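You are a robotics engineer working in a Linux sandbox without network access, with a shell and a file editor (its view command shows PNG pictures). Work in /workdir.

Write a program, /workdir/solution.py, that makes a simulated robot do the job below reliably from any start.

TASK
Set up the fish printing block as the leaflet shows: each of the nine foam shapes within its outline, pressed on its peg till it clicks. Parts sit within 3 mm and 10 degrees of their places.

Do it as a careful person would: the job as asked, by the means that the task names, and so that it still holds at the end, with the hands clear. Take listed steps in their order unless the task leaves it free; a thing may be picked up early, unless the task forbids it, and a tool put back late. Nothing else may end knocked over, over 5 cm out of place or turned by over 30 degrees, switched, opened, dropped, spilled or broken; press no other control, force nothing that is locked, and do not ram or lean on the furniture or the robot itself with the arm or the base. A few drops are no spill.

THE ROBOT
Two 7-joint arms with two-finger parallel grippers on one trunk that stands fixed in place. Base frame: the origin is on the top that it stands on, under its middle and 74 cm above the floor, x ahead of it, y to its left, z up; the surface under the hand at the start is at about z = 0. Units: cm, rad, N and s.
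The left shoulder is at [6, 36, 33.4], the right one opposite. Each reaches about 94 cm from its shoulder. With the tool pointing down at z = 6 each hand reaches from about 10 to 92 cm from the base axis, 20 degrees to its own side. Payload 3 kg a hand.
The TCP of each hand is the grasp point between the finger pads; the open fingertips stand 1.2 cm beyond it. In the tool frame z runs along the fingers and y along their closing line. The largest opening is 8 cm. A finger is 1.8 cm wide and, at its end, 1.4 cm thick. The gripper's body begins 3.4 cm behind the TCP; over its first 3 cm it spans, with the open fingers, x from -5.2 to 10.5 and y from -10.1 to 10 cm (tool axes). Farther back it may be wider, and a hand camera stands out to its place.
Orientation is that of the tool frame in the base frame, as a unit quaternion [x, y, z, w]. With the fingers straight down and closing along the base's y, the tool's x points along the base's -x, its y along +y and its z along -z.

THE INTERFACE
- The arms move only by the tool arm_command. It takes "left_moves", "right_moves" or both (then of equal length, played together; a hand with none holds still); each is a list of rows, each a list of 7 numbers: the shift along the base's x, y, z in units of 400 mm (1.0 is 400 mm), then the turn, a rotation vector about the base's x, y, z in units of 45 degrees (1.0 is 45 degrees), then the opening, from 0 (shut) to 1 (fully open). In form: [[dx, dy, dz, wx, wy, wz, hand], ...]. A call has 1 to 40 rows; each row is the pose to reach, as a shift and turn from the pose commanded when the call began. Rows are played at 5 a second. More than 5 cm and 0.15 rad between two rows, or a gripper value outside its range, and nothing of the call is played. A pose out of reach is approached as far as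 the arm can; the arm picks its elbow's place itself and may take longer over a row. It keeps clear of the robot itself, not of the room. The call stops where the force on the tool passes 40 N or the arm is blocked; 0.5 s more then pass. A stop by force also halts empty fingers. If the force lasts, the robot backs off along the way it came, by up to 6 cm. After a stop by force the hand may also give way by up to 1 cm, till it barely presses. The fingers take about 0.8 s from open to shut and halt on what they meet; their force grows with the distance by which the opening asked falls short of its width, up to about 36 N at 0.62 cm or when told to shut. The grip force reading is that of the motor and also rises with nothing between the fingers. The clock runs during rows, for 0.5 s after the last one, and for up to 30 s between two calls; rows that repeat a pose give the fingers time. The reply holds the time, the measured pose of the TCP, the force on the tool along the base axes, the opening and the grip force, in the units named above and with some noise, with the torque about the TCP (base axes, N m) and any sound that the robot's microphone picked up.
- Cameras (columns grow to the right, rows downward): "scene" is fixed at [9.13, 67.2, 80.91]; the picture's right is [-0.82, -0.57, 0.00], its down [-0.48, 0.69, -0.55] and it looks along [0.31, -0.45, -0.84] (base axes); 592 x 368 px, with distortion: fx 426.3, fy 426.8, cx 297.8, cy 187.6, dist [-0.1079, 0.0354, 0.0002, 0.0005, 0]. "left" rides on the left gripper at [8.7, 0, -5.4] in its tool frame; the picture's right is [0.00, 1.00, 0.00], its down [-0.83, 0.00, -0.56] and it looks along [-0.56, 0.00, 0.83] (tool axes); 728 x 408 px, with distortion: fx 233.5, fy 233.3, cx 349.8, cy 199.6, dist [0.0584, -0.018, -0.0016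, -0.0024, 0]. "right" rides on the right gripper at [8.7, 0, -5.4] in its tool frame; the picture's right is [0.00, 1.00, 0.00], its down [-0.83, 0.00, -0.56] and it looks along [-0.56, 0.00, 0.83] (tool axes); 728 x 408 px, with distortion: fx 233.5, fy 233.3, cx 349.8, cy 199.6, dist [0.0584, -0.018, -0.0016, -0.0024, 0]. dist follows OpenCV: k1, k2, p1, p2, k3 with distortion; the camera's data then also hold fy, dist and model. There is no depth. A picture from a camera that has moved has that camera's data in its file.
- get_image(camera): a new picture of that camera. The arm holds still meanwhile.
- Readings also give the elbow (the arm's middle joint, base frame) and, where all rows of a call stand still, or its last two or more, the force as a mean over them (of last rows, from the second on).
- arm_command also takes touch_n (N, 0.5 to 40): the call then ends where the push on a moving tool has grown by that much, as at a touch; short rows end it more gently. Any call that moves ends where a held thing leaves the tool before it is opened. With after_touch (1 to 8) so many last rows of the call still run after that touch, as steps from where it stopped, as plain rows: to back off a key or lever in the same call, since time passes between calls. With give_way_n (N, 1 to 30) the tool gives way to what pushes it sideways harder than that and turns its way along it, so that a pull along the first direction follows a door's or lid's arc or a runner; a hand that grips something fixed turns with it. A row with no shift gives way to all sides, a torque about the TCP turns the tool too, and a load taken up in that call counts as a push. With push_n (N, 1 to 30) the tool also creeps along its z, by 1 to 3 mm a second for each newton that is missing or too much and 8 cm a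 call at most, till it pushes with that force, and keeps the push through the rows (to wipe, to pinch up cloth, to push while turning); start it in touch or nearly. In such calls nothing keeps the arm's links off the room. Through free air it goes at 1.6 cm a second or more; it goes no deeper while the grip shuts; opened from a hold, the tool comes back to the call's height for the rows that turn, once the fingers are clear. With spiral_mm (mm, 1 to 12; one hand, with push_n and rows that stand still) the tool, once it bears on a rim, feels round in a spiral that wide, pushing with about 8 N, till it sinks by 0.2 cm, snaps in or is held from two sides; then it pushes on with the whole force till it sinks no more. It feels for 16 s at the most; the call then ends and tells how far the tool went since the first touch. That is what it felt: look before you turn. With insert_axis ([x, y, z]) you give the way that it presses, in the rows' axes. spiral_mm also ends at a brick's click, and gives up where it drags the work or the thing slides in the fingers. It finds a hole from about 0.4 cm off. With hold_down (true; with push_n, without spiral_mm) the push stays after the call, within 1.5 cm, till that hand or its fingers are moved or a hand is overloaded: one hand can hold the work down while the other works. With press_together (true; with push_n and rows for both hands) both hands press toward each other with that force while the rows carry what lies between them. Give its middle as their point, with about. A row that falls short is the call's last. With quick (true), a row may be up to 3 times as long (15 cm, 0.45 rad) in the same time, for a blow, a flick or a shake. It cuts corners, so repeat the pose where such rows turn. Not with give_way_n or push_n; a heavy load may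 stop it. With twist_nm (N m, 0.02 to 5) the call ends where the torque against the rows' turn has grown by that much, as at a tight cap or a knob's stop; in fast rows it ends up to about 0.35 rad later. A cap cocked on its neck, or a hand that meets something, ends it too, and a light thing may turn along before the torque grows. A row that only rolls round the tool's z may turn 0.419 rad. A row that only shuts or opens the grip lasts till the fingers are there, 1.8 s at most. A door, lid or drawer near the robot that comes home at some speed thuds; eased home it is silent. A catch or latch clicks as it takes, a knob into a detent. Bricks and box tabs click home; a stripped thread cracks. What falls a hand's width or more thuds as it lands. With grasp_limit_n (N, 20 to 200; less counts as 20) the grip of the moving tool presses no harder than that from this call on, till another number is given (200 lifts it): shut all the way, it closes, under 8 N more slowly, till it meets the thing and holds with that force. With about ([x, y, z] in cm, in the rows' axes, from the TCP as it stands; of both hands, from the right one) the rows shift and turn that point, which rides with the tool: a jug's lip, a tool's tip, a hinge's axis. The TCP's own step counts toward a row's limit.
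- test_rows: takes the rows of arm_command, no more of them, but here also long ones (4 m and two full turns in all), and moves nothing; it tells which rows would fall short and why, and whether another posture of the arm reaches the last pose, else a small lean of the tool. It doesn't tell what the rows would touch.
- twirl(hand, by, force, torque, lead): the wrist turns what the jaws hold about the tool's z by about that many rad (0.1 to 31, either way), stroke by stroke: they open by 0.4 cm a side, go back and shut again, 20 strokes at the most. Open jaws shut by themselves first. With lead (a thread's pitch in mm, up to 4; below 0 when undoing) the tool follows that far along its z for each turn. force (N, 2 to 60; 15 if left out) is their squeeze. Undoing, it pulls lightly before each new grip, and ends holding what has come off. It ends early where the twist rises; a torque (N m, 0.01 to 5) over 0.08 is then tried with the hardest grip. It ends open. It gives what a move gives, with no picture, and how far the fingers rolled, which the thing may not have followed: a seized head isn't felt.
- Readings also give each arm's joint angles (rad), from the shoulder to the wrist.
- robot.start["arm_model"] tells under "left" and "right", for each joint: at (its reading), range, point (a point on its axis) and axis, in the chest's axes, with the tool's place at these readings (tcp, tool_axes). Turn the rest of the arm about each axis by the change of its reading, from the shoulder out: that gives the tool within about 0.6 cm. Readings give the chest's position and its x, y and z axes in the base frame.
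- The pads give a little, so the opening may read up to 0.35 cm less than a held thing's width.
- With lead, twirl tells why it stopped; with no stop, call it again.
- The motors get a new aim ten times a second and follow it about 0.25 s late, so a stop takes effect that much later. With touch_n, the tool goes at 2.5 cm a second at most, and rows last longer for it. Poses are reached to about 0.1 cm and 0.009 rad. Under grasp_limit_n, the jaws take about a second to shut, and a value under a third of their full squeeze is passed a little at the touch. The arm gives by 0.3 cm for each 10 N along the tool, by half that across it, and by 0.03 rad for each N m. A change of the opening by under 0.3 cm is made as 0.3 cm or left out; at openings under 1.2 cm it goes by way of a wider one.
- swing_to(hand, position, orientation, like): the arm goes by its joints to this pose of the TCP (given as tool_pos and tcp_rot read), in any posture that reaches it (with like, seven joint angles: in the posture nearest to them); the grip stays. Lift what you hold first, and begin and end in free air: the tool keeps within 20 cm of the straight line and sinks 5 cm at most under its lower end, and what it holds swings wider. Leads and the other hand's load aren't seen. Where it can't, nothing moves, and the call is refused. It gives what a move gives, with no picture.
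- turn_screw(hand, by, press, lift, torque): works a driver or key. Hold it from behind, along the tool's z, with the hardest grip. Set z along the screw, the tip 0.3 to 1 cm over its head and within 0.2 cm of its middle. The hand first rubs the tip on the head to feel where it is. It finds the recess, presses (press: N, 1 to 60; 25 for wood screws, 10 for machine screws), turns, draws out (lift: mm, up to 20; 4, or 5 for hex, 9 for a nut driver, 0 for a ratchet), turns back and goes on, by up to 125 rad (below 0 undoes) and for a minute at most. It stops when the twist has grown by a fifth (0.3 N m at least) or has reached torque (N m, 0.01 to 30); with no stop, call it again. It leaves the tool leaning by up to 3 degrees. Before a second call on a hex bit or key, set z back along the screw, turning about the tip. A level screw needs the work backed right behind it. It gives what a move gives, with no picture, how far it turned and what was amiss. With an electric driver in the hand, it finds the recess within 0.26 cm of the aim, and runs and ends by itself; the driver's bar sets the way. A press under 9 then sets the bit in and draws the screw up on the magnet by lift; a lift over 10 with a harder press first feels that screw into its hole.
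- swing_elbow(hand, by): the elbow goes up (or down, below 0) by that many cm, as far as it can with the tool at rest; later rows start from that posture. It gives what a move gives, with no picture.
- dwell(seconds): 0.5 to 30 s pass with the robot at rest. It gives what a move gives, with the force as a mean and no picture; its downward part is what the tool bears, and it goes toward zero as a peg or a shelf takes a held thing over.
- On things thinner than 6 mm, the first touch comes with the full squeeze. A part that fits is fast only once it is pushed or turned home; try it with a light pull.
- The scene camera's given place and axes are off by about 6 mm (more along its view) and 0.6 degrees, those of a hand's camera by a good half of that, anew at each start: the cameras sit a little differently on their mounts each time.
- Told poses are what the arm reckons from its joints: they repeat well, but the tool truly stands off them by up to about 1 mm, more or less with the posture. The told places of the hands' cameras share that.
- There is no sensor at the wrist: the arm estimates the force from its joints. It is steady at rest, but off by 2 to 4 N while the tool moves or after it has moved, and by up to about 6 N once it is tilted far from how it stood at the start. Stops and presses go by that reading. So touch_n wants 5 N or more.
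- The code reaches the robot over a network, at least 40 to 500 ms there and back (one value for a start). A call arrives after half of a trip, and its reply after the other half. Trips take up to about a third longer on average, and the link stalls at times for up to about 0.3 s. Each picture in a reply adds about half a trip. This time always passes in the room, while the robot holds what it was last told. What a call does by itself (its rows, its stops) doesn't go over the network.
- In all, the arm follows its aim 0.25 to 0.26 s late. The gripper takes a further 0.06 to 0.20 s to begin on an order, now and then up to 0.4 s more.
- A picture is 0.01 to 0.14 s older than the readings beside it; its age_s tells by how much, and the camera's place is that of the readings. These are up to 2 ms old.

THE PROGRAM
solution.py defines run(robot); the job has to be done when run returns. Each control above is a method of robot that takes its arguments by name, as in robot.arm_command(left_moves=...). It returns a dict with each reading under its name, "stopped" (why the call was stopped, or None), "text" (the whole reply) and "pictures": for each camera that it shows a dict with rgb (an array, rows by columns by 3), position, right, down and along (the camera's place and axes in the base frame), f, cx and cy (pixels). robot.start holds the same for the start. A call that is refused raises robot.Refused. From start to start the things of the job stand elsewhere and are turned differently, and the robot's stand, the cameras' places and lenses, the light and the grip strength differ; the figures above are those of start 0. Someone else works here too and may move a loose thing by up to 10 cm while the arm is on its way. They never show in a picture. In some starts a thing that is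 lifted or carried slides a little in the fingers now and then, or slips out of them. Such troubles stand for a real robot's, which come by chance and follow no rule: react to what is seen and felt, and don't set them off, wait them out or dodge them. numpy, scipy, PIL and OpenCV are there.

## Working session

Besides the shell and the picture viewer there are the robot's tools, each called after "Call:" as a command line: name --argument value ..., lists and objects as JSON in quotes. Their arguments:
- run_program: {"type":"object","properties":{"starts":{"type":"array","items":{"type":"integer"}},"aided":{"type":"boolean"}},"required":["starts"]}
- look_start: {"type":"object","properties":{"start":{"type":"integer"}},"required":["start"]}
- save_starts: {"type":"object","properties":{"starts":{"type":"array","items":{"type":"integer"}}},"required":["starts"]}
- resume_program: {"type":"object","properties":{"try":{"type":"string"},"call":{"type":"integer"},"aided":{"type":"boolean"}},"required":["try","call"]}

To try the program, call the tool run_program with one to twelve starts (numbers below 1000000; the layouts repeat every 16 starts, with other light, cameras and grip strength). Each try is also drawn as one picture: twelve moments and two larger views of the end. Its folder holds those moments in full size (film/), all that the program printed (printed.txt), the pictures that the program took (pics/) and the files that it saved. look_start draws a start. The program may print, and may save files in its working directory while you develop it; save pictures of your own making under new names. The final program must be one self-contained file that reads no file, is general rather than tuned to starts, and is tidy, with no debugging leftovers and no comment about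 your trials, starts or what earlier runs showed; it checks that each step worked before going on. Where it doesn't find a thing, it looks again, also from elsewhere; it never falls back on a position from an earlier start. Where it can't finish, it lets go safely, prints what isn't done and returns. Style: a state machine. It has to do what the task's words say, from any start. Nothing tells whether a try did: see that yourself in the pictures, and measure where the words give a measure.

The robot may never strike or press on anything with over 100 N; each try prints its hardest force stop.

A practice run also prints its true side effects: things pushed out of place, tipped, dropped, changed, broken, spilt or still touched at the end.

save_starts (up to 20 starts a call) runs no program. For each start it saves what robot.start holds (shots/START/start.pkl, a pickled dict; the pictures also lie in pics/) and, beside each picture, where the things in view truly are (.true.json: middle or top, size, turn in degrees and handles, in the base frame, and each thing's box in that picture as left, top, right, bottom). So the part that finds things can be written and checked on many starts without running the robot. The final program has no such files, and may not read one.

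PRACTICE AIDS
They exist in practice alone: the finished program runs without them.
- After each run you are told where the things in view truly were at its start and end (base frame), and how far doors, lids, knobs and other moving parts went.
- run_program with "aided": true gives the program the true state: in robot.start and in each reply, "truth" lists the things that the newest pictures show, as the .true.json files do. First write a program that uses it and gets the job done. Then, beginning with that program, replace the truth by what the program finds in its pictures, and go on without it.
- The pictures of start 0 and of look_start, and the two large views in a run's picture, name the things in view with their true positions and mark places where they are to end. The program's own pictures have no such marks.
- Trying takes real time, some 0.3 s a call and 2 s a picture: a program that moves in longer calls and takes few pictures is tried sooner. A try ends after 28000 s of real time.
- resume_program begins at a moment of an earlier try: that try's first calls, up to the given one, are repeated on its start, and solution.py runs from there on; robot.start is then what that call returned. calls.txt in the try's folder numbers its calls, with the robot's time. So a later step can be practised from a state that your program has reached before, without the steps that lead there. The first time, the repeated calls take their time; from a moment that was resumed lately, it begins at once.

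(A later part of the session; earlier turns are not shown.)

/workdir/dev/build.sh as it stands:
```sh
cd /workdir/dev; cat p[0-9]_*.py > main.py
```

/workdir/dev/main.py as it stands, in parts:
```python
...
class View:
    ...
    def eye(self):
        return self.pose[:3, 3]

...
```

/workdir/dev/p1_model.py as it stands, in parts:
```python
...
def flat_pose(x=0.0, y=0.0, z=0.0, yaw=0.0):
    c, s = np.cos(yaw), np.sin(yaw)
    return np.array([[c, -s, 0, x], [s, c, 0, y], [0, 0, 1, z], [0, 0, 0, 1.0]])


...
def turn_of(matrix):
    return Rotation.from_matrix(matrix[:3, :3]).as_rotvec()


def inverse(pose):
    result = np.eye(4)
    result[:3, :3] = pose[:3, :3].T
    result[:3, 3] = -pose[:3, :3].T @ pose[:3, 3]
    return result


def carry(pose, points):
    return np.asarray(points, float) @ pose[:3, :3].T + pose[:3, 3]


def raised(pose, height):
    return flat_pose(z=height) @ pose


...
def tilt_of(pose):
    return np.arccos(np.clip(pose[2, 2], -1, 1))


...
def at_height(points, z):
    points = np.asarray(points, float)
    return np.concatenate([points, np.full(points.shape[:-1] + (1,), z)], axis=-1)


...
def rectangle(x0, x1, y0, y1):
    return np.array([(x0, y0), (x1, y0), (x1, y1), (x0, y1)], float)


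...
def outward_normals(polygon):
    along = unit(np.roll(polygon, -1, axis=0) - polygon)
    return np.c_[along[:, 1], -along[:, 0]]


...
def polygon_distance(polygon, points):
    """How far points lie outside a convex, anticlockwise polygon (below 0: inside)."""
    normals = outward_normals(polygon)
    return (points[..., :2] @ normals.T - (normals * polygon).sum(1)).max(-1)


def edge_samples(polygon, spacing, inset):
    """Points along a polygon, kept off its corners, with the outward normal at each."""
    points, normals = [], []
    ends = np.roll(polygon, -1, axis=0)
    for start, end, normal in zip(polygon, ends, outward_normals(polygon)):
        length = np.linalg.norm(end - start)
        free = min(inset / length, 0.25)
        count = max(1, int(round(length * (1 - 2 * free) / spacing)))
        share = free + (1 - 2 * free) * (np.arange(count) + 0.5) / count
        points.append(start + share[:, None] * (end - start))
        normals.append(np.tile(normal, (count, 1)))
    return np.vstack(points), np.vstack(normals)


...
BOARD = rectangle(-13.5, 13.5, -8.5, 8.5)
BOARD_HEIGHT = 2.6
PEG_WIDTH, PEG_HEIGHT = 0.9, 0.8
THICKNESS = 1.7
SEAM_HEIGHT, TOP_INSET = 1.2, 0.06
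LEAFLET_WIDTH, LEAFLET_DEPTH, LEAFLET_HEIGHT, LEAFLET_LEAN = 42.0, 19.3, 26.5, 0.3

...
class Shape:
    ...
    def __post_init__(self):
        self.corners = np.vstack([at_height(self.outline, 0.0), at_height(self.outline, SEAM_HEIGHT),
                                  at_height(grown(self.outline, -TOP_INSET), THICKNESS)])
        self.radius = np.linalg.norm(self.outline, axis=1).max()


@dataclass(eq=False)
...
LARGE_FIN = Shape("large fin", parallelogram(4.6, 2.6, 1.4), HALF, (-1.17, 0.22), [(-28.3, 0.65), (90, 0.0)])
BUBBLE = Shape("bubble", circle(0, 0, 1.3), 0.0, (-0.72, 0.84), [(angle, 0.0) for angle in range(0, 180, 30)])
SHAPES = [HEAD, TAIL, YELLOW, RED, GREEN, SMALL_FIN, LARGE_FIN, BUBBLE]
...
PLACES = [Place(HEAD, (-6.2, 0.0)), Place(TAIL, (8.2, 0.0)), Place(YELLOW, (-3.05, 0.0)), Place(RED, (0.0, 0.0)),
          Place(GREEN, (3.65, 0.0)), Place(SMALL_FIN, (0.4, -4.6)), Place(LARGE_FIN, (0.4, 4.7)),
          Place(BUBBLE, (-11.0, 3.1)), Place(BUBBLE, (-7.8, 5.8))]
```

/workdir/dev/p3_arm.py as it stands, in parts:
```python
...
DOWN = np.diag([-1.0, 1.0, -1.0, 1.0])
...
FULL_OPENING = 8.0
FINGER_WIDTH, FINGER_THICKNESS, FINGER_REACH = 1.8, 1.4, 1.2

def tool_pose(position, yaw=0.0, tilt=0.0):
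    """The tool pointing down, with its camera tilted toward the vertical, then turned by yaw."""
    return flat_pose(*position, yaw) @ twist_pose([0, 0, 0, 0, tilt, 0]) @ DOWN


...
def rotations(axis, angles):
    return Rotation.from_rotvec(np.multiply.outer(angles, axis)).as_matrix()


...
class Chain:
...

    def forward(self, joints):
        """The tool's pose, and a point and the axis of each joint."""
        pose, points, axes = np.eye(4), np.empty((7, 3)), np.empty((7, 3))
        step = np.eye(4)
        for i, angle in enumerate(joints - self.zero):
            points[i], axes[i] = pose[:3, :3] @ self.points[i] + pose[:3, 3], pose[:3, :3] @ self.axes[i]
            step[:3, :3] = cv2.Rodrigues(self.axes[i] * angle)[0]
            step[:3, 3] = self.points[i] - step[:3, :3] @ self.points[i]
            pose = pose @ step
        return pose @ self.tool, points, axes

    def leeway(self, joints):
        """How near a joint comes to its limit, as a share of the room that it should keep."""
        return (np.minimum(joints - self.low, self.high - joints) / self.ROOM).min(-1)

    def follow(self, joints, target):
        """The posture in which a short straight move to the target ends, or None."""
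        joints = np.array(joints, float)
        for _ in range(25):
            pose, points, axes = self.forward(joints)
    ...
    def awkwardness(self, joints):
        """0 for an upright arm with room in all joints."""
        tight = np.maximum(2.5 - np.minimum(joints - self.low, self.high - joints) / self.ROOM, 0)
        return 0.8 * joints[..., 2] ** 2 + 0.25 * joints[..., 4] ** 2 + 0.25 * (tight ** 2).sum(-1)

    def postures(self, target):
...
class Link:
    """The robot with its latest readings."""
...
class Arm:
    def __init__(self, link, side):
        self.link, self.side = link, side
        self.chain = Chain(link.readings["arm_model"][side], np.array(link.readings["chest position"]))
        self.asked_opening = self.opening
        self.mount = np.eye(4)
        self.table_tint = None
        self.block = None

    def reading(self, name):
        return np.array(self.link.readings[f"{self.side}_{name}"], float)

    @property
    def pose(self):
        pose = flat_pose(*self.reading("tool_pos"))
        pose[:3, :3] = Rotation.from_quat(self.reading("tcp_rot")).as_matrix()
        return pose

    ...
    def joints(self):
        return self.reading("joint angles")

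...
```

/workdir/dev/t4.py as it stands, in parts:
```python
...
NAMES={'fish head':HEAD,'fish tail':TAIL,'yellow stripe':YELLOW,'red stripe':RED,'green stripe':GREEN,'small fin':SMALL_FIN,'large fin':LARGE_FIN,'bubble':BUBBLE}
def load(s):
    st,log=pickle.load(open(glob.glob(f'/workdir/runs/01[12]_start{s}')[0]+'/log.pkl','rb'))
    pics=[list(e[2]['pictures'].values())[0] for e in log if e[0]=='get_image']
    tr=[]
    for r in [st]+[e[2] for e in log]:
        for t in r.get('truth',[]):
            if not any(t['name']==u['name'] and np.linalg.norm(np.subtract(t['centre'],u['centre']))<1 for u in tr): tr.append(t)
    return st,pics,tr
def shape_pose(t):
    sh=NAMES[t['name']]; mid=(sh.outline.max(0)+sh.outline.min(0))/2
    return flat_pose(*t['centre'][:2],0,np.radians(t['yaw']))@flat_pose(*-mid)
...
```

View /workdir/pics/a.png

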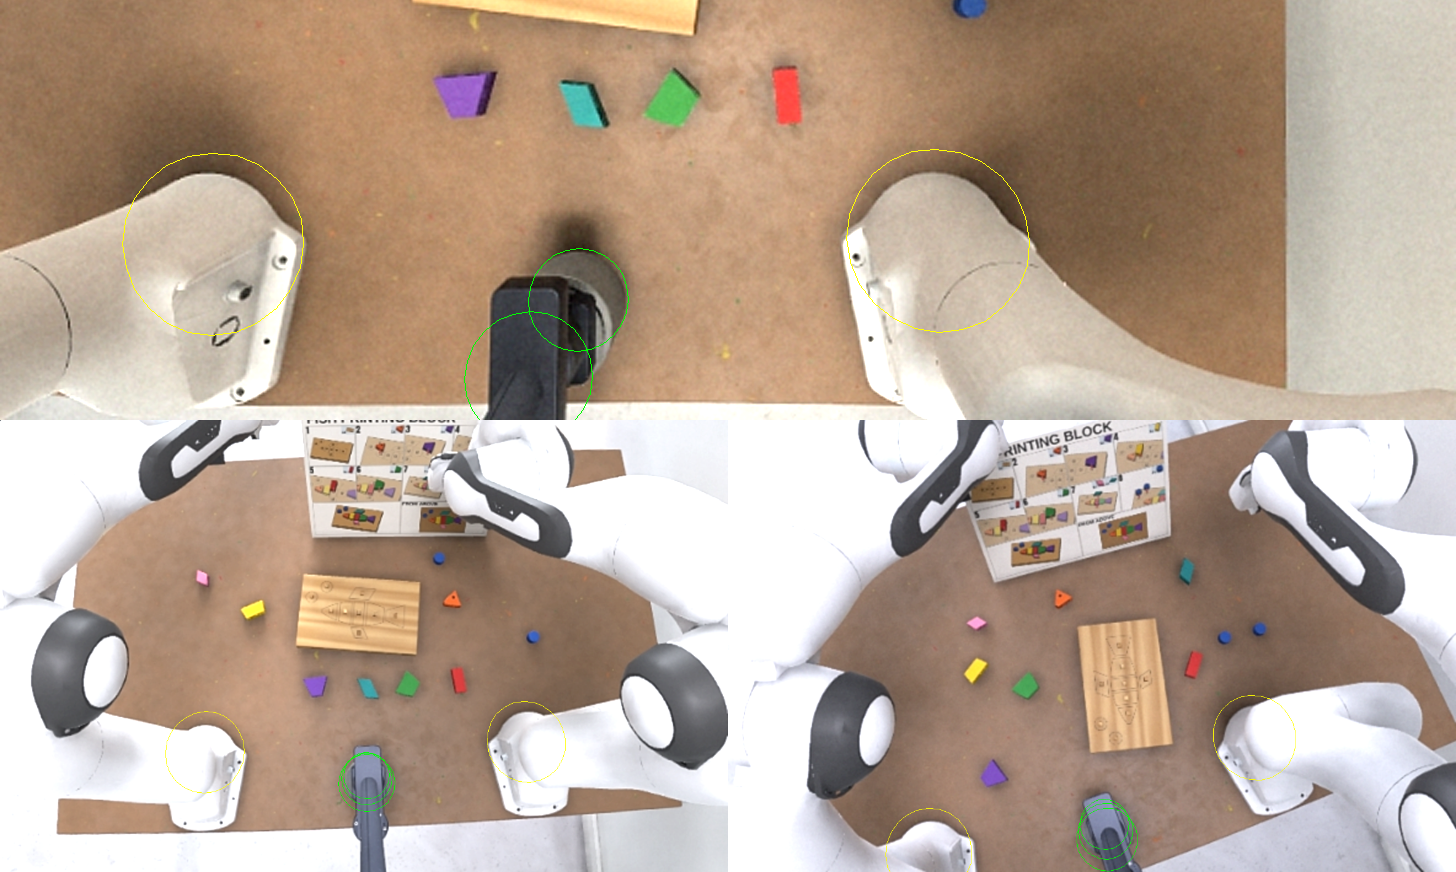

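```bash
cd /workdir; python - <<'E'
s=open('dev/p1_model.py').read()
s=s.replace("LEAFLET_LEAN = 42.0, 19.3, 26.5, 0.3","LEAFLET_LEAN = 42.0, 19.3, 26.5, 0.5")
s=s.replace('''def edge_samples(''','''def polygon_gap(first, second):
    """How far apart two convex, anticlockwise polygons are at the least (below 0: they overlap)."""
    def beyond(polygon, points):
        normals = outward_normals(polygon)
        return ((points @ normals.T).min(0) - (normals * polygon).sum(1)).max()

    return max(beyond(first, second), beyond(second, first))


def footprint(pose, polygon):
    return carry(pose, at_height(polygon, 0.0))[:, :2]


def edge_samples(''')
s=s.replace('''        self.radius = np.linalg.norm(self.outline, axis=1).max()
''','''        self.radius = np.linalg.norm(self.outline, axis=1).max()
        self.turns = np.arange(0, 2 * np.pi - 0.01, self.period or np.pi / 12)
''')
s=s.replace("[(angle, 0.0) for angle in range(0, 180, 30)]","[(0, 0.0)]")
open('dev/p1_model.py','w').write(s)

s=open('dev/p3_arm.py').read()
s=s.replace('''    return Rotation.from_rotvec(np.multiply.outer(angles, axis)).as_matrix()
''','''    x, y, z = axis
    cross = np.array([[0, -z, y], [z, 0, -x], [-y, x, 0]])
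    return np.eye(3) + np.multiply.outer(np.sin(angles), cross) + np.multiply.outer(1 - np.cos(angles), cross @ cross)
''')
a=s.index('    def forward(self'); b=s.index('    def leeway')
s=s[:a]+'''    def forward(self, joints):
        """The tool's pose, and a point and the axis of each joint, for a posture or an array of them."""
        pose = np.tile(np.eye(4), joints.shape[:-1] + (1, 1))
        rotation, shift = pose[..., :3, :3], pose[..., :3, 3]
        points, axes = np.empty((2,) + joints.shape + (3,))
        for i, (point, axis) in enumerate(zip(self.points, self.axes)):
            points[..., i, :], axes[..., i, :] = rotation @ point + shift, rotation @ axis
            rotation[:] = rotation @ rotations(axis, joints[..., i] - self.zero[i])
            shift[:] = points[..., i, :] - rotation @ point
        return pose @ self.tool, points, axes

    def balls(self, joints):
        """The middles of the balls that enclose the arm."""
        pose, points, axes = self.forward(joints)
        links = points[..., LINK_BALLS[:, 0].astype(int), :] + LINK_BALLS[:, 1:8] @ axes
        hand = HAND_BALLS[:, :3] @ pose[..., :3, :3].swapaxes(-1, -2) + pose[..., None, :3, 3]
        return np.concatenate([links, hand], axis=-2)

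'''+s[b:]
s=s.replace('''        return 0.8 * joints[..., 2] ** 2 + 0.25 * joints[..., 4] ** 2 + 0.25 * (tight ** 2).sum(-1)
''','''        stretch = np.maximum(1.0 - joints[..., 3], 0)
        return 0.8 * joints[..., 2] ** 2 + 0.25 * joints[..., 4] ** 2 + 0.25 * (tight ** 2).sum(-1) + 4 * stretch ** 2
''')
s=s.replace('''

def tool_pose(''','''
# A link's ball: the joint that it starts from, its shift along each joint's axis, its radius.
LINK_BALLS = np.array([
    (0, 33, 0, 0, 0, 0, 0, 0, 9.0), (0, 26, 0, 0, 0, 0, 0, 0, 7.5), (0, 19, 0, 0, 0, 0, 0, 0, 6.5),
    (0, 11, 0, 0, 0, 0, 0, 0, 6.5), (0, 0, 7, 0, 0, 0, 0, 0, 6.0), (0, 0, 0, 0, 0, 0, 0, 0, 6.0),
    (0, 0, -7, 0, 0, 0, 0, 0, 6.0), (0, 0, 0, -11, 0, 0, 0, 0, 6.5), (0, 0, 0, -21, 0, 0, 0, 0, 6.5),
    (3, 0, 0, 0, 6, 0, 0, 0, 7.0), (3, 0, 0, 0, -6, 0, 0, 0, 7.0), (4, 0, 0, 0, 0, 28, 0, 0, 7.0),
    (4, 0, 0, 0, 0, 18, 0, 0, 7.5), (4, 0, 0, 0, 0, 9, 7, 0, 5.0), (4, 0, 0, 0, 0, 9, -7, 0, 5.0),
    (4, 0, 0, 0, 0, 0, 8, 0, 5.0), (4, 0, 0, 0, 0, 0, -8, 0, 5.0), (4, 0, 0, 0, 0, 0, 0, 0, 6.0),
    (6, 0, 0, 0, 0, 0, 0, 14, 5.5), (6, 0, 0, 0, 0, 0, 0, 8, 5.5), (6, 0, 0, 0, 0, 0, 0, 2, 5.0)])
# A ball of the hand: its middle in the tool frame, its radius. The last one holds the fingertips and their load.
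HAND_BALLS = np.array([(x, y, -5.0, 1.6) for x in (-1.0, 1.0) for y in (-9.0, 9.0)]
                      + [(x, y, -5.2, 1.8) for x in (-1.5, 1.5) for y in (-4.5, 0.0, 4.5)]
                      + [(0, -8.0, -8.0, 2.8), (0, 8.0, -8.0, 2.8), (-3.5, 0, -7.5, 2.0), (9.0, 0, -5.8, 2.8),
                         (5.5, 0, -12.0, 3.2), (-5.0, 0, -12.0, 3.0), (0, 0, -1.5, 3.6)])
RADII = np.r_[LINK_BALLS[:, -1], HAND_BALLS[:, -1]]
UPPER_ARM, LOWER_ARM, WRIST_AND_HAND = slice(0, 9), slice(9, None), slice(17, None)


def tool_pose(''',1)
open('dev/p3_arm.py','w').write(s)
E
cat > dev/p4_plan.py <<'E'


# ---------------------------------------------------------------------------------------------
# Planning
# ---------------------------------------------------------------------------------------------

STAND_BALLS = np.array([(0, 0, 3, 5.5), (2, 0, 11, 5.5), (-5, 0, 17, 5.0), (-12, 0, 25, 5.0)])
TIP_HEIGHT = 0.45
RELEASE_HEIGHT = 0.45
RELEASE_OPENING = 0.6
HOVER, TRAVEL = 7.0, 13.0


@dataclass(eq=False)
class Part:
    """A foam shape where it was last seen."""
    shape: Shape
    pose: np.ndarray
    sure: bool = True


@dataclass(eq=False)
class Grip:
    """The tool's pose in a shape's frame, and the shape's width between the pads."""
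    tool: np.ndarray
    width: float
    cost: float


@dataclass(eq=False)
class Stance:
    """An arm's posture for a tool pose, and the one from which it comes down to it."""
    tool: np.ndarray
    joints: np.ndarray
    above: np.ndarray
    cost: float


@dataclass(eq=False)
class Plan:
    """How to take a part, and where to bring it: on its peg, or aside to be taken anew."""
    arm: Arm
    part: Part
    grip: Grip
    opening: float
    pick: Stance
    put: Stance
    aside: bool = False


def make_grip(shape, direction, shift, flip, lean, cost):
    line = flat_pose(yaw=np.radians(direction)) @ flat_pose(0, shift)
    rim = footprint(inverse(line), np.vstack([shape.outline, edge_samples(shape.outline, 0.1, 0.0)[0]]))
    along = rim[np.abs(rim[:, 1]) <= FINGER_WIDTH / 2, 0]
    height = TIP_HEIGHT + FINGER_REACH * np.cos(lean) + FINGER_WIDTH / 4 * abs(np.sin(lean))
    position = ((along.min() + along.max()) / 2, 0, height)
    return Grip(line @ tool_pose(position, flip - np.pi / 2, lean), np.ptp(along), cost + 4 * abs(lean))


def firm_grips(shape, leans=(0.0,)):
    return [make_grip(shape, direction, shift, flip, lean, 0.5 * rank)
            for rank, (direction, shift) in enumerate(shape.grips) for flip in (0, np.pi) for lean in leans]


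def makeshift_grips(shape):
    grips = [make_grip(shape, direction, 0.0, 0.0, lean, 2.0) for direction in range(0, 360, 20) for lean in (0.0, 0.5)]
    return [grip for grip in grips if grip.width < FULL_OPENING - 1.0]


def finger_room(tool, width, opening, obstacles):
    """How near the fingers come to any of the obstacles (polygon, top) while they open or shut."""
    lean = np.arctan2(-tool[2, 0], -tool[2, 2])
    flat = flat_pose(*tool[:2, 3], yaw=np.arctan2(-tool[0, 1], tool[1, 1]))
    tip = tool[2, 3] - FINGER_REACH * np.cos(lean) - FINGER_WIDTH / 2 * abs(np.sin(lean))
    room = 3.0
    for polygon, top in obstacles:
        height = top - tip
        if height > -0.05 and polygon_distance(polygon, tool[:2, 3]) < 10:
            half = FINGER_WIDTH / 2 + 0.1 * max(height - 1.7, 0) + max(height, 1.0) * abs(np.tan(lean))
            outer = opening / 2 + FINGER_THICKNESS + 0.72 * max(height - 1.7, 0)
            for near, far in ((width / 2, outer), (-outer, -width / 2)):
                room = min(room, polygon_gap(footprint(flat, rectangle(-half, half, near, far)), polygon))
    return room


def ball_gap(middles, radii, other_middles, other_radii):
    squares = ((middles ** 2).sum(-1)[..., None] + (other_middles ** 2).sum(-1)[..., None, :]
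               - 2 * middles @ other_middles.swapaxes(-1, -2))
    return (np.sqrt(np.maximum(squares, 0)) - radii[:, None] - other_radii).min((-1, -2))


class Table:
    """What is known of the things on the table, and the ways for the arms among them."""

    def __init__(self, arms):
        self.arms = arms
        self.leaflet = None
        self.block = None
        self.loose = []
        self.covered = []
        self.random = np.random.default_rng(0)

    def leaflet_distance(self, points):
        x, y, z = np.moveaxis(carry(inverse(self.leaflet), points), -1, 0)
        front = (LEAFLET_LEAN * z - x) / np.hypot(1, LEAFLET_LEAN)
        return np.max([front, x - LEAFLET_DEPTH, np.abs(y) - LEAFLET_WIDTH / 2, z - LEAFLET_HEIGHT], axis=0)

    def obstacles(self, but=None):
        """Outlines and tops of the low things."""
        top = self.block[2, 3]
        things = [(footprint(part.pose, part.shape.outline), carry(part.pose, part.shape.corners)[:, 2].max())
                  for part in self.loose if part is not but]
        things.append((footprint(self.block, BOARD), top))
        peg = rectangle(*PEG_WIDTH * np.array([-0.5, 0.5, -0.5, 0.5]))
        for place in PLACES:
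            outline, height = (place.outline, THICKNESS) if place in self.covered else (peg + place.peg, PEG_HEIGHT)
            things.append((footprint(self.block, outline), top + height))
        return things

    def clearance(self, arm, joints, travelling=False, other_parked=False):
        """How far an arm keeps from the robot and the room, in a posture or an array of them."""
        balls = arm.chain.balls(joints)
        other = next(other for other in self.arms if other is not arm)
        fixed = np.vstack([other.chain.balls(other.rest if other_parked else other.joints), STAND_BALLS[:, :3]])
        moving, radii = balls[..., LOWER_ARM, :], RADII[LOWER_ARM]
        bottoms = moving[..., 2] - radii
        gaps = [ball_gap(moving, radii, fixed, np.r_[RADII, STAND_BALLS[:, 3]]),
                ball_gap(balls[..., WRIST_AND_HAND, :], RADII[WRIST_AND_HAND], balls[..., UPPER_ARM, :], RADII[UPPER_ARM])]
        if self.leaflet is None:
            gaps.append(bottoms.min(-1) - LEAFLET_HEIGHT)
        else:
            gaps.append((self.leaflet_distance(moving) - radii).min(-1) - 1.0)
        if travelling:
            gaps.append(bottoms.min(-1) - BOARD_HEIGHT - THICKNESS - 1.0)
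        elif self.block is not None:
            over_block = polygon_distance(footprint(self.block, BOARD), moving) < 1.5
            gaps.append(5 * (bottoms - THICKNESS - BOARD_HEIGHT * over_block)[..., :-1].min(-1))
        return np.min(gaps, axis=0)

    def stance(self, arm, tool, rise=0.0):
        """The best posture for a tool pose that the arm can also leave straight upward, or None."""
        postures = arm.chain.postures(tool)
        if len(postures) == 0:
            return None
        clearances = self.clearance(arm, postures, other_parked=True)
        costs = arm.chain.awkwardness(postures) + 0.3 * np.maximum(3 - clearances, 0) ** 2
        for index in [index for index in np.argsort(costs) if clearances[index] > 0.3][:4]:
            above = arm.chain.follow(postures[index], raised(tool, rise))
            if above is not None:
                way = np.linspace(postures[index], above, 4)
                if self.clearance(arm, way, other_parked=True).min() > 0.3:
                    return Stance(tool, postures[index], above, costs[index])
        return None

    def route(self, arm, goal):
        """Postures between which the arm can swing freely to the goal, or None."""
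        start = arm.joints
        at_start, at_goal = self.clearance(arm, np.array([start, goal]), travelling=True) - 0.3

        def free(first, last):
            way = np.linspace(*np.broadcast_arrays(first, last), 20)
            need = np.minimum(at_start + 3 * np.abs(way - start)[..., :6].max(-1),
                              at_goal + 3 * np.abs(way - goal)[..., :6].max(-1))
            return (self.clearance(arm, way, travelling=True) >= np.minimum(need, 3.0)).all(0)

        if free(start, goal):
            return [goal]
        for spread in (0.15, 0.3, 0.5, 0.8, 0.8):
            shares = self.random.uniform(0.1, 0.9, (120, 1))
            vias = start + shares * (goal - start) + self.random.normal(0, spread, (120, 7))
            vias = vias[(arm.chain.leeway(vias) > 1) & (self.clearance(arm, vias, travelling=True) > 3)]
            vias = vias[free(start, vias) & free(vias, goal)] if len(vias) else vias
            if len(vias):
                return [vias[(np.linalg.norm(vias - start, axis=1) + np.linalg.norm(vias - goal, axis=1)).argmin()], goal]
        return None

    def opening_for(self, part, grip, tool):
        """The opening that leaves the fingers the most room on both sides, and that room."""
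        obstacles = self.obstacles(but=part)
        openings = np.minimum(grip.width + np.array([2.4, 1.6, 1.1, 0.7]), FULL_OPENING)
        rooms = [min((opening - grip.width) / 2, finger_room(tool, grip.width, opening, obstacles))
                 for opening in openings]
        return openings[np.argmax(rooms)], max(rooms)

    def picks(self, arm, part, grip):
        """The ways to take a part with a grip: (cost, opening, stance)."""
        for turn in part.shape.turns:
            tool = part.pose @ flat_pose(yaw=turn) @ grip.tool
            opening, room = self.opening_for(part, grip, tool)
            stance = self.stance(arm, tool, TRAVEL) if room > 0.15 and not arm.balks_at(tool) else None
            if stance:
                yield stance.cost + grip.cost + 3 * max(0.8 - room, 0), opening, stance

    def puts(self, arm, place, grip):
        """The ways to set a part on its peg with a grip: (cost, stance)."""
        neighbours = [(footprint(self.block, other.outline), self.block[2, 3] + THICKNESS) for other in self.covered]
        for turn in place.shape.turns:
            tool = self.block @ place.pose @ flat_pose(z=RELEASE_HEIGHT, yaw=turn) @ grip.tool
            room = finger_room(tool, grip.width, grip.width + RELEASE_OPENING, neighbours)
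            stance = self.stance(arm, tool, TRAVEL - BOARD_HEIGHT) if room > 0.1 and not arm.balks_at(tool) else None
            if stance:
                yield stance.cost + 2 * max(0.8 - room, 0), stance

    def direct_plan(self, part, place, arms):
        """The cost of the best plan that brings a part straight to its peg, and that plan."""
        best = (np.inf, None)
        for arm in arms:
            for grip in firm_grips(part.shape):
                puts = list(self.puts(arm, place, grip))
                for pick_cost, opening, pick in self.picks(arm, part, grip) if puts else ():
                    for put_cost, put in puts:
                        cost = pick_cost + put_cost + 0.15 * np.linalg.norm(pick.joints - put.joints)
                        cost += 0.3 * np.linalg.norm(arm.pose[:3, 3] - pick.tool[:3, 3]) / 50
                        if cost < best[0]:
                            best = (cost, Plan(arm, part, grip, opening, pick, put))
        return best

    def free_spots(self, part, near):
        """Bare places within both arms' reach, the best first."""
        spots = np.array([(x, y) for x in np.arange(20.0, 54, 3) for y in np.arange(-30.0, 31, 3)])
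        room = np.min([polygon_distance(polygon, spots) for polygon, _ in self.obstacles(but=part)]
                      + [self.leaflet_distance(at_height(spots, 0.0)) - 4], axis=0)
        reach = np.array([np.linalg.norm(spots - arm.chain.shoulder[:2], axis=1) for arm in self.arms])
        costs = (4 * np.maximum(8.5 - room, 0) + 2 * np.maximum(np.abs(reach - 54) - 19, 0).sum(0)
                 + 0.2 * np.linalg.norm(spots - near[:2], axis=1))
        return [spots[index] for index in np.argsort(costs) if room[index] > 5.0]

    def put_aside(self, arm, part, grip, start, place=None):
        """A stance to lay a part on the bare table, turned so that it can go to its place from there."""
        height = self.block[2, 3] - BOARD_HEIGHT
        for spot in self.free_spots(part, start.tool[:3, 3])[:40:4]:
            poses = [flat_pose(*spot, height, yaw) for yaw in np.arange(8) * np.pi / 4]
            stances = [self.stance(arm, pose @ grip.tool, TRAVEL) for pose in poses
                       if self.opening_for(part, grip, pose @ grip.tool)[1] > 0.5]
            stances = sorted(filter(None, stances), key=lambda s: s.cost + 0.3 * np.linalg.norm(s.joints - start.joints))
            for stance in stances:
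                if place is None:
                    return stance
                before, part.pose = part.pose, stance.tool @ inverse(grip.tool)
                cost, _ = self.direct_plan(part, place, self.arms)
                part.pose = before
                if cost < 6:
                    return stance
        return None

    def aside_plan(self, part, place=None):
        """The cost of the best plan that moves a part to a better spot, and that plan."""
        for grips in (firm_grips(part.shape, (0.0, 0.3, 0.55, -0.2)), makeshift_grips(part.shape)):
            options = [(cost, arm, grip, opening, pick) for arm in self.arms for grip in grips
                       for cost, opening, pick in self.picks(arm, part, grip)]
            for cost, arm, grip, opening, pick in sorted(options, key=lambda option: option[0])[:3]:
                put = self.put_aside(arm, part, grip, pick, place)
                if put:
                    return cost, Plan(arm, part, grip, opening, pick, put, aside=True)
        return np.inf, None
E
python - <<'E'
s=open('/workdir/dev/p3_arm.py').read()
s=s.replace('''        self.block = None

''','''        self.block = None
        self.rest = self.chain.postures(tool_pose((32, np.sign(self.chain.shoulder[1]) * 55, 36)))[0]
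        self.unreached = []

    def balks_at(self, tool):
        """Whether the arm has already failed to come to much the same pose."""
        return any(np.linalg.norm(tool[:3, 3] - pose[:3, 3]) < 1.5 and np.linalg.norm(turn_of(inverse(pose) @ tool)) < 0.2
                   for pose in self.unreached)

''',1)
open('/workdir/dev/p3_arm.py','w').write(s)
E
sh dev/build.sh; cat > dev/t8.py <<'E'
from t4 import *
class R: pass
def world(s):
    st,pics,tr=load(s); r=R(); r.start=st; link=Link(r); arms=[Arm(link,h) for h in ('left','right')]; T=Table(arms)
    for a in arms:
        link.readings[a.side+'_joint angles']=a.rest; link.readings[a.side+'_tool_pos']=a.chain.forward(a.rest)[0][:3,3]
    L=[t for t in tr if 'leaflet' in t['name']][0]; T.leaflet=flat_pose(*L['centre'][:2],0,np.radians(L['yaw']+90))@flat_pose(-19.3/2)
    B=[t for t in tr if t['name']=='printing block'][0]; T.block=flat_pose(*B['centre'][:2],2.6,np.radians(B['yaw']))
    T.loose=[Part(NAMES[t['name']],shape_pose(t)) for t in tr if t['name'] in NAMES]
    return link,T
if __name__=='__main__':
  for s in range(16,32):
    link,T=world(s); t0=time.time(); print('---',s)
    for pl in PLACES:
        part=[p for p in T.loose if p.shape is pl.shape][0]
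        t1=time.time(); c,p=T.direct_plan(part,pl,T.arms); t1=time.time()-t1
        if c>2.5:
            t2=time.time(); c2,p2=T.aside_plan(part,pl); t2=time.time()-t2
            print('  ',pl.shape.name,part.pose[:2,3].round(),'%.1f'%c,'%.1fs'%t1,(p.arm.side,p.pick.joints.round(1),p.put.joints.round(1),T.clearance(p.arm,p.pick.joints).round(1)) if p else '')
            print('          aside %.1f %.1fs'%(c2,t2),(p2.arm.side,np.degrees(tilt_of(p2.grip.tool@DOWN)).round(),p2.pick.joints.round(1),p2.put.tool[:2,3].round(),T.clearance(p2.arm,p2.pick.joints).round(1)) if p2 else '')
            p=p or p2
        if p:
            a=p.arm; out=[]
            for q in (p.pick.above,p.put.above,a.rest):
                t2=time.time(); r=T.route(a,q); out.append(None if r is None else len(r)); link.readings[a.side+'_joint angles']=q
            if None in out: print('     ROUTE',pl.shape.name,out)
        T.loose.remove(part); T.covered.append(pl)
    print('   %.1fs'%(time.time()-t0))
E
cd dev; python t8.py | sed 's/np.float64//g; s/array//g'
```

```text
--- 16
   tail [26. 45.] inf 0.1s 
          aside 2.7 0.4s ('left', (32.0), ([-0.6,  0.3,  0. ,  2.8,  0.4,  0.6,  0. ]), ([45., 16.]), (9.3))
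   yellow stripe [26. 24.] inf 0.1s 
          aside 2.7 0.4s ('left', (11.0), ([-0.7,  0.5,  0.6,  2.8, -2.1,  0.1,  0.2]), ([44., 15.]), (5.2))
   small fin [30. 39.] inf 0.1s 
          aside 2.3 0.6s ('left', (32.0), ([-0. ,  0.2,  0. ,  2.9, -0.7,  0.6, -0. ]), ([41., 27.]), (9.3))
   2.9s
--- 17
   tail [18. 29.] inf 0.0s 
          aside inf 0.4s 
   yellow stripe [46. 11.] inf 0.0s 
          aside 1.9 0.2s ('left', (11.0), ([ 0.6,  0.5, -0. ,  2.5,  0. , -0.1,  0. ]), ([38., 15.]), (1.5))
   green stripe [38. 26.] inf 0.0s 
          aside 0.0 0.3s ('left', (0.0), ([ 0.3,  0.3, -0. ,  2.9, -0. , -0. , -1.1]), ([38., 25.]), (5.5))
   small fin [16. 20.] inf 0.1s 
          aside 6.0 1.8s ('left', (29.0), ([-0.4,  0.7,  1.1,  2.9, -1.3,  1. ,  0.5]), ([38., 21.]), (1.6))
   large fin [ 27. -37.] inf 0.0s 
          aside 3.2 0.3s ('left', (32.0), ([ 0.9,  1.1,  0.4,  1.6, -0.6,  0.1, -3.2]), ([ 41., -27.]), (2.1))
   5.0s
--- 18
   tail [26. 32.] inf 0.1s 
          aside 2.2 0.4s ('left', (32.0), ([ 0.2,  0.2,  0. ,  2.9, -0.2,  0.6,  0. ]), ([38., 21.]), (6.2))
   2.1s
--- 19
   tail [21. 11.] inf 0.1s 
          aside 1.1 0.4s ('left', (11.0), ([ 1.2,  0.3, -0.1,  2.9, -0.3,  0.2, -3.3]), ([ 41., -24.]), (2.6))
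   bubble [ 30. -39.] inf 0.5s 
          aside 0.9 1.9s ('left', (11.0), ([ 1.1,  1.2,  0.2,  1.1, -0.1,  0.8, -0.9]), ([ 41., -27.]), (2.6))
   3.8s
--- 20
   red stripe [ 49. -41.] inf 0.1s 
          aside inf 0.6s 
   green stripe [17. 22.] inf 0.0s 
          aside 3.6 0.3s ('left', (32.0), ([ 1.9,  0.3, -0.7,  3. ,  0.5,  0.6, -0.4]), ([38., 21.]), (3.5))
   small fin [30. 33.] inf 0.1s 
          aside 1.9 0.7s ('left', (11.0), ([ 1.1,  0.4, -0.4,  2.8,  2. , -0. , -0. ]), ([41., 27.]), (5.6))
   bubble [ 24. -36.] inf 0.5s 
          aside inf 6.2s 
   9.2s
--- 21
   head [ 49. -20.] inf 0.0s 
          aside 2.8 0.3s ('left', (17.0), ([ 1.1,  0.9, -0.2,  1.5, -0.2,  0.8, -1.2]), ([41., -6.]), (0.7))
   green stripe [30. 30.] inf 0.1s 
          aside 2.4 0.4s ('left', (32.0), ([-0.4,  0.3,  0.4,  2.9,  0.7,  0.5,  0.2]), ([39., -3.]), (9.3))
   large fin [ 42. -33.] inf 0.0s 
          aside inf 25.8s 
   bubble [ 51. -28.] inf 0.5s 
          aside inf 237.5s 
   265.5s
--- 22
   tail [14. 26.] inf 0.0s 
          aside inf 0.4s 
   red stripe [48. -5.] inf 0.1s 
          aside 1.1 0.4s ('left', (0.0), ([ 0.8,  0.7,  0. ,  2. , -0. ,  0.4,  0.8]), ([ 38., -24.]), (1.6))
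   green stripe [47.  4.] inf 0.0s 
          aside 3.1 0.2s ('left', (17.0), ([ 0.5,  0.6,  0.1,  2.4, -0.2, -0.1, -3.2]), ([44., 27.]), (0.8))
   small fin [31. 27.] inf 0.1s 
          aside 1.8 0.7s ('left', (17.0), ([ 0.4,  0.2, -0.1,  2.9, -0.5,  0.3, -0.1]), ([38., 21.]), (10.5))
   bubble [10. -9.] 2.7 0.5s ('left', ([ 1.1,  0.5,  0.3,  2.5, -0.6,  0.3, -2.7]), ([ 0.8,  0.2,  0. ,  2.8, -0. ,  0.1, -2.5]), (0.5))
          aside 1.1 1.9s ('left', (11.0), ([ 1.4,  0.4,  0.1,  2.4,  0.5,  0.3, -2.3]), ([ 38., -24.]), (2.2))
   5.4s
--- 23
   tail [21. 19.] inf 0.0s 
          aside 2.0 0.4s ('left', (11.0), ([-0.1,  0.4,  0.4,  2.8, -2.1, -0. , -0. ]), ([ 38., -21.]), (4.5))
   yellow stripe [26. 28.] inf 0.1s 
          aside 2.4 0.4s ('left', (11.0), ([ 1.7,  0.5, -0.7,  2.9,  2.2,  0.2, -0.4]), ([ 42., -19.]), (4.5))
   small fin [36. 36.] inf 0.1s 
          aside 0.8 0.5s ('left', (11.0), ([-0.1,  0.3,  0.1,  2.8,  0. ,  0.2, -3.1]), ([35., 21.]), (5.6))
   bubble [ 60. -19.] inf 0.4s 
          aside 4.4 1.5s ('left', (32.0), ([ 1. ,  1.2, -0.2,  1.1, -0.4,  0.8, -1.4]), ([ 44., -18.]), (0.3))
   4.5s
--- 24
   head [ 52. -29.] inf 0.0s 
          aside 2.4 0.3s ('left', (11.0), ([ 1. ,  1.3, -0.1,  0.8, -0.1,  0.9,  1.1]), ([ 42., -30.]), (1.2))
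   red stripe [ 41. -40.] inf 0.0s 
          aside 2.3 0.4s ('left', (32.0), ([ 1.3,  1.3, -0.2,  0.9, -0.5,  0.6, -2. ]), ([ 41., -30.]), (3.6))
   large fin [ 49. -51.] inf 0.0s 
          aside inf 0.5s 
   bubble [ 47. -37.] inf 0.4s 
          aside 1.3 1.7s ('left', (17.0), ([ 1.1,  1.3, -0.1,  0.8, -0. ,  0.7, -2.9]), ([ 41., -30.]), (3.8))
   4.5s
--- 25
   tail [18. 19.] inf 0.1s 
          aside 2.4 0.4s ('left', (11.0), ([ 2.3,  0.5, -0.6,  2.9,  2.2,  0.1, -0.1]), ([47., 24.]), (2.4))
   red stripe [ 26. -29.] inf 0.1s 
          aside 1.4 0.5s ('left', (11.0), ([ 1.4,  0.8, -0.1,  1.8, -0.1,  0.4,  0.7]), ([41., 18.]), (2.6))
   large fin [ 46. -36.] inf 0.0s 
          aside 1.4 0.3s ('left', (11.0), ([ 1.1,  1.3, -0.1,  0.8, -0. ,  0.8,  0.5]), ([41.,  3.]), (4.8))
   bubble [ 29. -38.] inf 0.8s 
          aside 1.2 2.4s ('left', (11.0), ([ 1.1,  1.3,  0.4,  0.8, -0.2,  1.1, -2. ]), ([35.,  3.]), (2.3))
   bubble [ 28. -46.] inf 0.4s 
          aside inf 4.9s 
   10.1s
--- 26
   yellow stripe [19. 25.] inf 0.1s 
          aside inf 0.7s 
   red stripe [ 34. -47.] inf 0.0s 
          aside inf 0.6s 
   green stripe [33. 39.] inf 0.1s 
          aside 1.3 0.3s ('left', (17.0), ([-0.2,  0.2,  0. ,  2.9, -0.7,  0.3, -0. ]), ([37., 22.]), (11.1))
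   small fin [11. -7.] inf 0.0s 
          aside 3.0 0.4s ('left', (11.0), ([ 1.4,  0.4,  0.1,  2.5,  0.2,  0.4, -2.7]), ([35., 15.]), (0.6))
   large fin [ 23. -27.] inf 0.1s 
          aside 0.6 0.4s ('left', (0.0), ([ 1. ,  0.8,  0.3,  1.7, -0.4,  0.6, -3. ]), ([38., 12.]), (3.5))
   bubble [ 11. -20.] inf 0.7s 
          aside 0.8 2.3s ('left', (11.0), ([ 1.3,  0.6,  0.2,  2.3,  0.1,  0.1, -0.6]), ([38., 12.]), (3.0))
   6.7s
--- 27
   head [ 51. -13.] inf 0.0s 
          aside 2.9 0.7s ('left', (0.0), ([ 0.8,  0.8,  0. ,  1.7, -0. ,  0.6,  1.1]), ([38., 21.]), (1.3))
   yellow stripe [26. 25.] inf 0.1s 
          aside 2.3 0.4s ('left', (32.0), ([0.1, 0.3, 0.2, 2.9, 0.5, 0.5, 0.1]), ([39., 21.]), (9.3))
   red stripe [ 37. -44.] inf 0.0s 
          aside 4.1 0.9s ('left', (29.0), ([ 1.2,  1.4, -0.1,  0.9, -0. ,  0.4, -3. ]), ([38., 21.]), (3.7))
   large fin [ 50. -53.] inf 0.0s 
          aside inf 0.5s 
   4.2s
--- 28
   large fin [ 24. -29.] inf 0.1s 
          aside 1.3 0.5s ('left', (11.0), ([ 1.2,  0.8,  0. ,  1.8,  0.1,  0.3, -0.5]), ([ 41., -27.]), (5.5))
   bubble [ 54. -14.] inf 0.5s 
          aside 2.8 1.8s ('left', (11.0), ([ 0.9,  0.9, -0.1,  1.7, -0.1,  0.4,  0.7]), ([ 41., -27.]), (0.5))
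   3.7s
--- 29
   red stripe [ 46. -12.] inf 0.1s 
          aside 3.5 0.3s ('left', (32.0), ([ 1.1,  0.8, -0.2,  2.2,  0.2, -0.3, -3. ]), ([38., -9.]), (1.0))
   green stripe [25. 24.] inf 0.0s 
          aside 2.8 0.4s ('left', (32.0), ([ 1.3,  0.3, -0.6,  2.9, -0.6,  0.4, -0.2]), ([38., 25.]), (6.4))
   bubble [ 54. -33.] inf 0.4s 
          aside 1.6 1.6s ('left', (17.0), ([ 1. ,  1.4, -0.1,  0.8, -0. ,  0.7, -2.8]), ([ 38., -12.]), (2.3))
   4.2s
--- 30
   tail [35. 31.] inf 0.1s 
          aside 1.1 0.4s ('left', (11.0), ([-0.7,  0.4,  0.5,  2.9, -0.6,  0. , -1.5]), ([ 47., -24.]), (5.6))
   small fin [16. 19.] inf 0.1s 
          aside 5.0 1.9s ('left', (29.0), ([ 0. ,  0.3,  0.7,  3. , -0.3,  0.5,  0.4]), ([41., 27.]), (4.9))
   4.1s
--- 31
   yellow stripe [28. 16.] inf 0.0s 
          aside 1.1 0.3s ('left', (11.0), ([ 0.4,  0.3,  0.4,  2.9,  0.9,  0.1, -2.7]), ([33., 12.]), (5.6))
   red stripe [ 34. -42.] inf 0.0s 
          aside 4.5 1.0s ('left', (29.0), ([ 1.2,  1.4, -0.1,  0.8,  0.7,  0.8,  1.8]), ([ 41., -30.]), (4.8))
   large fin [ 27. -35.] 3.3 0.1s ('left', ([ 0.7,  1.3,  0.9,  1.3, -1.1,  1.1,  0.1]), ([ 1.3,  0.3,  0. ,  2.6, -0. ,  0.2,  0.3]), (1.7))
          aside 1.5 0.4s ('left', (0.0), ([ 0.7,  1.3,  0.9,  1.3, -1.1,  1.1,  0.1]), ([ 38., -26.]), (1.7))
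   3.4s
```

```bash
cd /workdir/dev; cat > t9.py <<'E'
from t8 import *
link,T=world(17)
for a in T.arms:
    print(a.chain.points.round(1).tolist(),a.chain.axes.round(2).tolist(),a.chain.low,a.chain.high,a.rest,T.clearance(a,a.rest))
E
python t9.py
```

```text
[[6.0, 36.0, 33.4], [6.0, 36.0, 33.4], [9.3, 35.8, 64.8], [17.5, 34.8, 64.0], [53.8, 30.1, 49.8], [53.8, 30.1, 49.8], [62.6, 29.0, 39.1]] [[0.0, 0.0, -1.0], [0.06, 1.0, 0.0], [-0.11, 0.01, -0.99], [0.12, 0.99, -0.01], [-0.83, 0.11, 0.55], [0.13, 0.99, 0.0], [0.0, -0.0, 1.0]] [-2.862 -1.728 -2.862  0.105 -2.862 -0.576 -3.648] [2.862 1.728 2.862 3.037 2.862 3.124 2.077] [-0.63  -0.749 -0.     2.671 -0.     1.22  -0.63 ] 17.577037481895584
[[6.0, -36.0, 33.4], [6.0, -36.0, 33.4], [0.6, -37.3, 64.5], [8.3, -34.5, 65.9], [40.3, -23.2, 46.2], [40.3, -23.2, 46.2], [48.6, -20.4, 35.6]] [[0.0, 0.0, 1.0], [-0.24, 0.97, 0.0], [-0.17, -0.04, 0.98], [-0.34, 0.94, -0.02], [0.7, 0.24, -0.67], [-0.33, 0.95, 0.0], [0.0, 0.0, -1.0]] [-2.862 -1.728 -2.862  0.105 -2.862 -0.576 -3.648] [2.862 1.728 2.862 3.037 2.862 3.124 2.077] [-0.631 -0.749  0.     2.671  0.     1.22  -0.631] 10.073431837902394
```

```bash
cd /workdir; python - <<'E'
s=open('dev/p3_arm.py').read()
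s=s.replace("+ LINK_BALLS[:, 1:8] @ axes","- np.sign(self.axes[0, 2]) * LINK_BALLS[:, 1:8] @ axes")
open('dev/p3_arm.py','w').write(s)
E
sh dev/build.sh; cd dev; python t8.py | sed 's/np.float64//g; s/array//g'
```

```text
--- 16
   tail [26. 45.] inf 0.1s 
          aside 2.7 0.4s ('left', (32.0), ([-0.6,  0.3,  0. ,  2.8,  0.4,  0.6,  0. ]), ([45., 16.]), (9.3))
   small fin [30. 39.] 2.6 0.1s ('right', ([ 0.9,  1.4,  0.8,  0.8, -0.8,  1.1, -0.9]), ([ 1. ,  0.3, -0. ,  2.6, -0. ,  0.2, -1.5]), (4.9))
          aside 0.8 0.7s ('right', (0.0), ([ 0.9,  1.4,  0.8,  0.8, -0.8,  1.1, -0.9]), ([41., 27.]), (4.9))
   4.0s
--- 17
   tail [18. 29.] inf 0.1s 
          aside 5.3 0.6s ('right', (29.0), ([ 0.8,  0.9,  0.5,  1.9, -0.8, -0. , -3.2]), ([38., 15.]), (1.2))
   yellow stripe [46. 11.] inf 0.0s 
          aside 1.9 0.3s ('left', (11.0), ([ 0.6,  0.5, -0. ,  2.5,  0. , -0.1,  0. ]), ([38., 15.]), (1.5))
   green stripe [38. 26.] 2.8 0.1s ('right', ([ 1.1,  0.9, -0. ,  1.5,  0. ,  0.7, -0.7]), ([ 0.3,  0.4,  0.7,  2.6, -0.9,  0.4, -3. ]), (5.5))
          aside 0.0 0.3s ('right', (0.0), ([ 1.1,  0.9, -0. ,  1.5,  0. ,  0.7, -0.7]), ([38., 25.]), (5.5))
   large fin [ 27. -37.] inf 0.1s 
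          aside 2.0 0.8s ('left', (17.0), ([ 0.9,  1.1,  0.4,  1.4, -0.5,  0.5, -3.2]), ([ 41., -27.]), (2.6))
   5.6s
--- 18
   tail [26. 32.] inf 0.2s 
          aside 0.9 0.5s ('right', (11.0), ([ 0.9,  1. ,  0.4,  1.5, -0.2,  0.7, -1.4]), ([38., 21.]), (4.4))
   4.0s
--- 19
   bubble [ 30. -39.] inf 1.6s 
          aside 0.8 4.4s ('left', (11.0), ([ 1.1,  1.2,  0.2,  1.1, -0.1,  0.8, -0.9]), ([ 41., -27.]), (3.4))
   7.7s
--- 20
   green stripe [17. 22.] inf 0.0s 
          aside 1.3 0.3s ('right', (11.0), ([ 1.2,  0.7,  0.1,  2.1,  0.2,  0.2, -1. ]), ([38., 21.]), (5.6))
   bubble [ 24. -36.] inf 1.3s 
          aside 2.3 3.6s ('left', (32.0), ([1.1, 1.1, 0.3, 1.3, 0.4, 0.9, 1.3]), ([ 41., -27.]), (3.9))
   6.6s
--- 21
   head [ 49. -20.] inf 0.1s 
          aside 2.8 0.3s ('left', (17.0), ([ 1.1,  0.9, -0.2,  1.5, -0.2,  0.8, -1.2]), ([41., -6.]), (0.7))
   3.2s
--- 22
   tail [14. 26.] inf 0.1s 
          aside 4.1 0.3s ('right', (32.0), ([ 1.9,  0.9, -0.6,  2.1, -0.9, -0.4, -2. ]), ([40., 26.]), (1.7))
   red stripe [48. -5.] inf 0.1s 
          aside 1.1 0.5s ('left', (0.0), ([ 0.8,  0.7,  0. ,  2. , -0. ,  0.4,  0.8]), ([ 38., -24.]), (1.6))
   green stripe [47.  4.] inf 0.0s 
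          aside 3.1 0.2s ('left', (17.0), ([ 0.5,  0.6,  0.1,  2.4, -0.2, -0.1, -3.2]), ([44., 27.]), (0.8))
   bubble [10. -9.] 2.7 0.8s ('left', ([ 1.1,  0.5,  0.3,  2.5, -0.6,  0.3, -2.7]), ([ 0.8,  0.2,  0. ,  2.8, -0. ,  0.1, -2.5]), (0.5))
          aside 1.1 2.6s ('left', (11.0), ([ 1.4,  0.4,  0.1,  2.4,  0.5,  0.3, -2.3]), ([ 38., -24.]), (2.2))
   6.9s
--- 23
   bubble [ 60. -19.] inf 0.6s 
          aside 2.7 1.8s ('right', (11.0), ([ 0.1,  0.6,  0.2,  2.1,  0.2,  0.4, -1.7]), ([ 44., -18.]), (0.5))
   4.2s
--- 24
   head [ 52. -29.] 3.3 0.1s ('right', ([ 0.1,  0.5,  0. ,  2.4, -0. ,  0.2,  0.1]), ([-0. ,  0.5,  0.8,  2.5, -0.9,  0.4, -3.1]), (0.9))
          aside 1.8 0.3s ('right', (0.0), ([ 0.1,  0.5,  0. ,  2.4, -0. ,  0.2,  0.1]), ([ 42., -30.]), (0.9))
   2.8s
--- 25
   red stripe [ 26. -29.] inf 0.1s 
          aside 1.4 0.8s ('left', (11.0), ([ 1.4,  0.8, -0.1,  1.8, -0.1,  0.4,  0.7]), ([41., 18.]), (2.6))
   bubble [ 29. -38.] inf 1.7s 
          aside 0.9 4.5s ('left', (11.0), ([ 1.1,  1.1,  0.3,  1.1, -0.1,  0.8, -1.2]), ([35.,  3.]), (3.5))
   bubble [ 28. -46.] inf 1.2s 
          aside 1.6 3.4s ('right', (17.0), ([-0.8,  0.2,  0.3,  3. , -0.4,  0.3,  0.2]), ([35.,  3.]), (7.0))
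   12.3s
--- 26
   yellow stripe [19. 25.] inf 0.1s 
          aside 0.8 0.3s ('right', (11.0), ([ 1.3,  0.7,  0. ,  2.1,  0. ,  0.2, -0.2]), ([34., 15.]), (2.6))
   red stripe [ 34. -47.] inf 0.1s 
          aside 1.3 0.5s ('right', (11.0), ([-0.6,  0.3,  0.2,  2.9,  0.2,  0.2, -2.9]), ([38., 12.]), (5.6))
   green stripe [33. 39.] inf 0.1s 
          aside 1.3 0.3s ('right', (11.0), ([ 1.2,  1.4,  0.1,  0.7,  0.1,  1.1, -1.5]), ([37., 22.]), (3.8))
   small fin [11. -7.] inf 0.1s 
          aside 3.0 0.4s ('left', (11.0), ([ 1.4,  0.4,  0.1,  2.5,  0.2,  0.4, -2.7]), ([35., 15.]), (0.6))
   large fin [ 23. -27.] inf 0.1s 
          aside 1.0 0.7s ('left', (11.0), ([ 0.9,  0.9,  0.5,  1.6, -0.3,  0.8, -2.1]), ([39., 12.]), (4.1))
   bubble [ 11. -20.] inf 1.1s 
          aside 0.8 2.9s ('left', (11.0), ([ 1.3,  0.6,  0.2,  2.3,  0.1,  0.1, -0.6]), ([38., 12.]), (3.0))
   8.3s
--- 27
   head [ 51. -13.] inf 0.1s 
          aside 2.9 0.6s ('left', (0.0), ([ 0.8,  0.8,  0. ,  1.7, -0. ,  0.6,  1.1]), ([38., 21.]), (1.3))
   4.1s
--- 28
   large fin [ 24. -29.] inf 0.2s 
          aside 0.7 0.9s ('left', (0.0), ([ 1. ,  0.9,  0.3,  1.7, -0.4,  0.7, -3.2]), ([ 41., -27.]), (2.6))
   bubble [ 54. -14.] inf 0.7s 
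          aside 2.8 2.3s ('left', (11.0), ([ 0.9,  0.9, -0.1,  1.7, -0.1,  0.4,  0.7]), ([ 41., -27.]), (0.5))
   6.0s
--- 29
   red stripe [ 46. -12.] inf 0.1s 
          aside 3.5 0.4s ('left', (32.0), ([ 1.1,  0.8, -0.2,  2.2,  0.2, -0.3, -3. ]), ([38., -9.]), (1.0))
   3.0s
--- 30
   2.8s
--- 31
   red stripe [ 34. -42.] inf 0.1s 
          aside 1.0 0.7s ('right', (11.0), ([-0.3,  0.3,  0.2,  2.9,  1. ,  0.2, -2.9]), ([ 41., -30.]), (5.6))
   large fin [ 27. -35.] 2.8 0.2s ('left', ([ 0.7,  1.3,  0.9,  1.3, -1.1,  1.1, -3.1]), ([ 1.3,  0.3,  0. ,  2.6, -0. ,  0.2, -2.8]), (2.9))
          aside 1.0 0.7s ('left', (0.0), ([ 0.7,  1.3,  0.9,  1.3, -1.1,  1.1,  0.1]), ([ 38., -26.]), (2.9))
   4.3s
```

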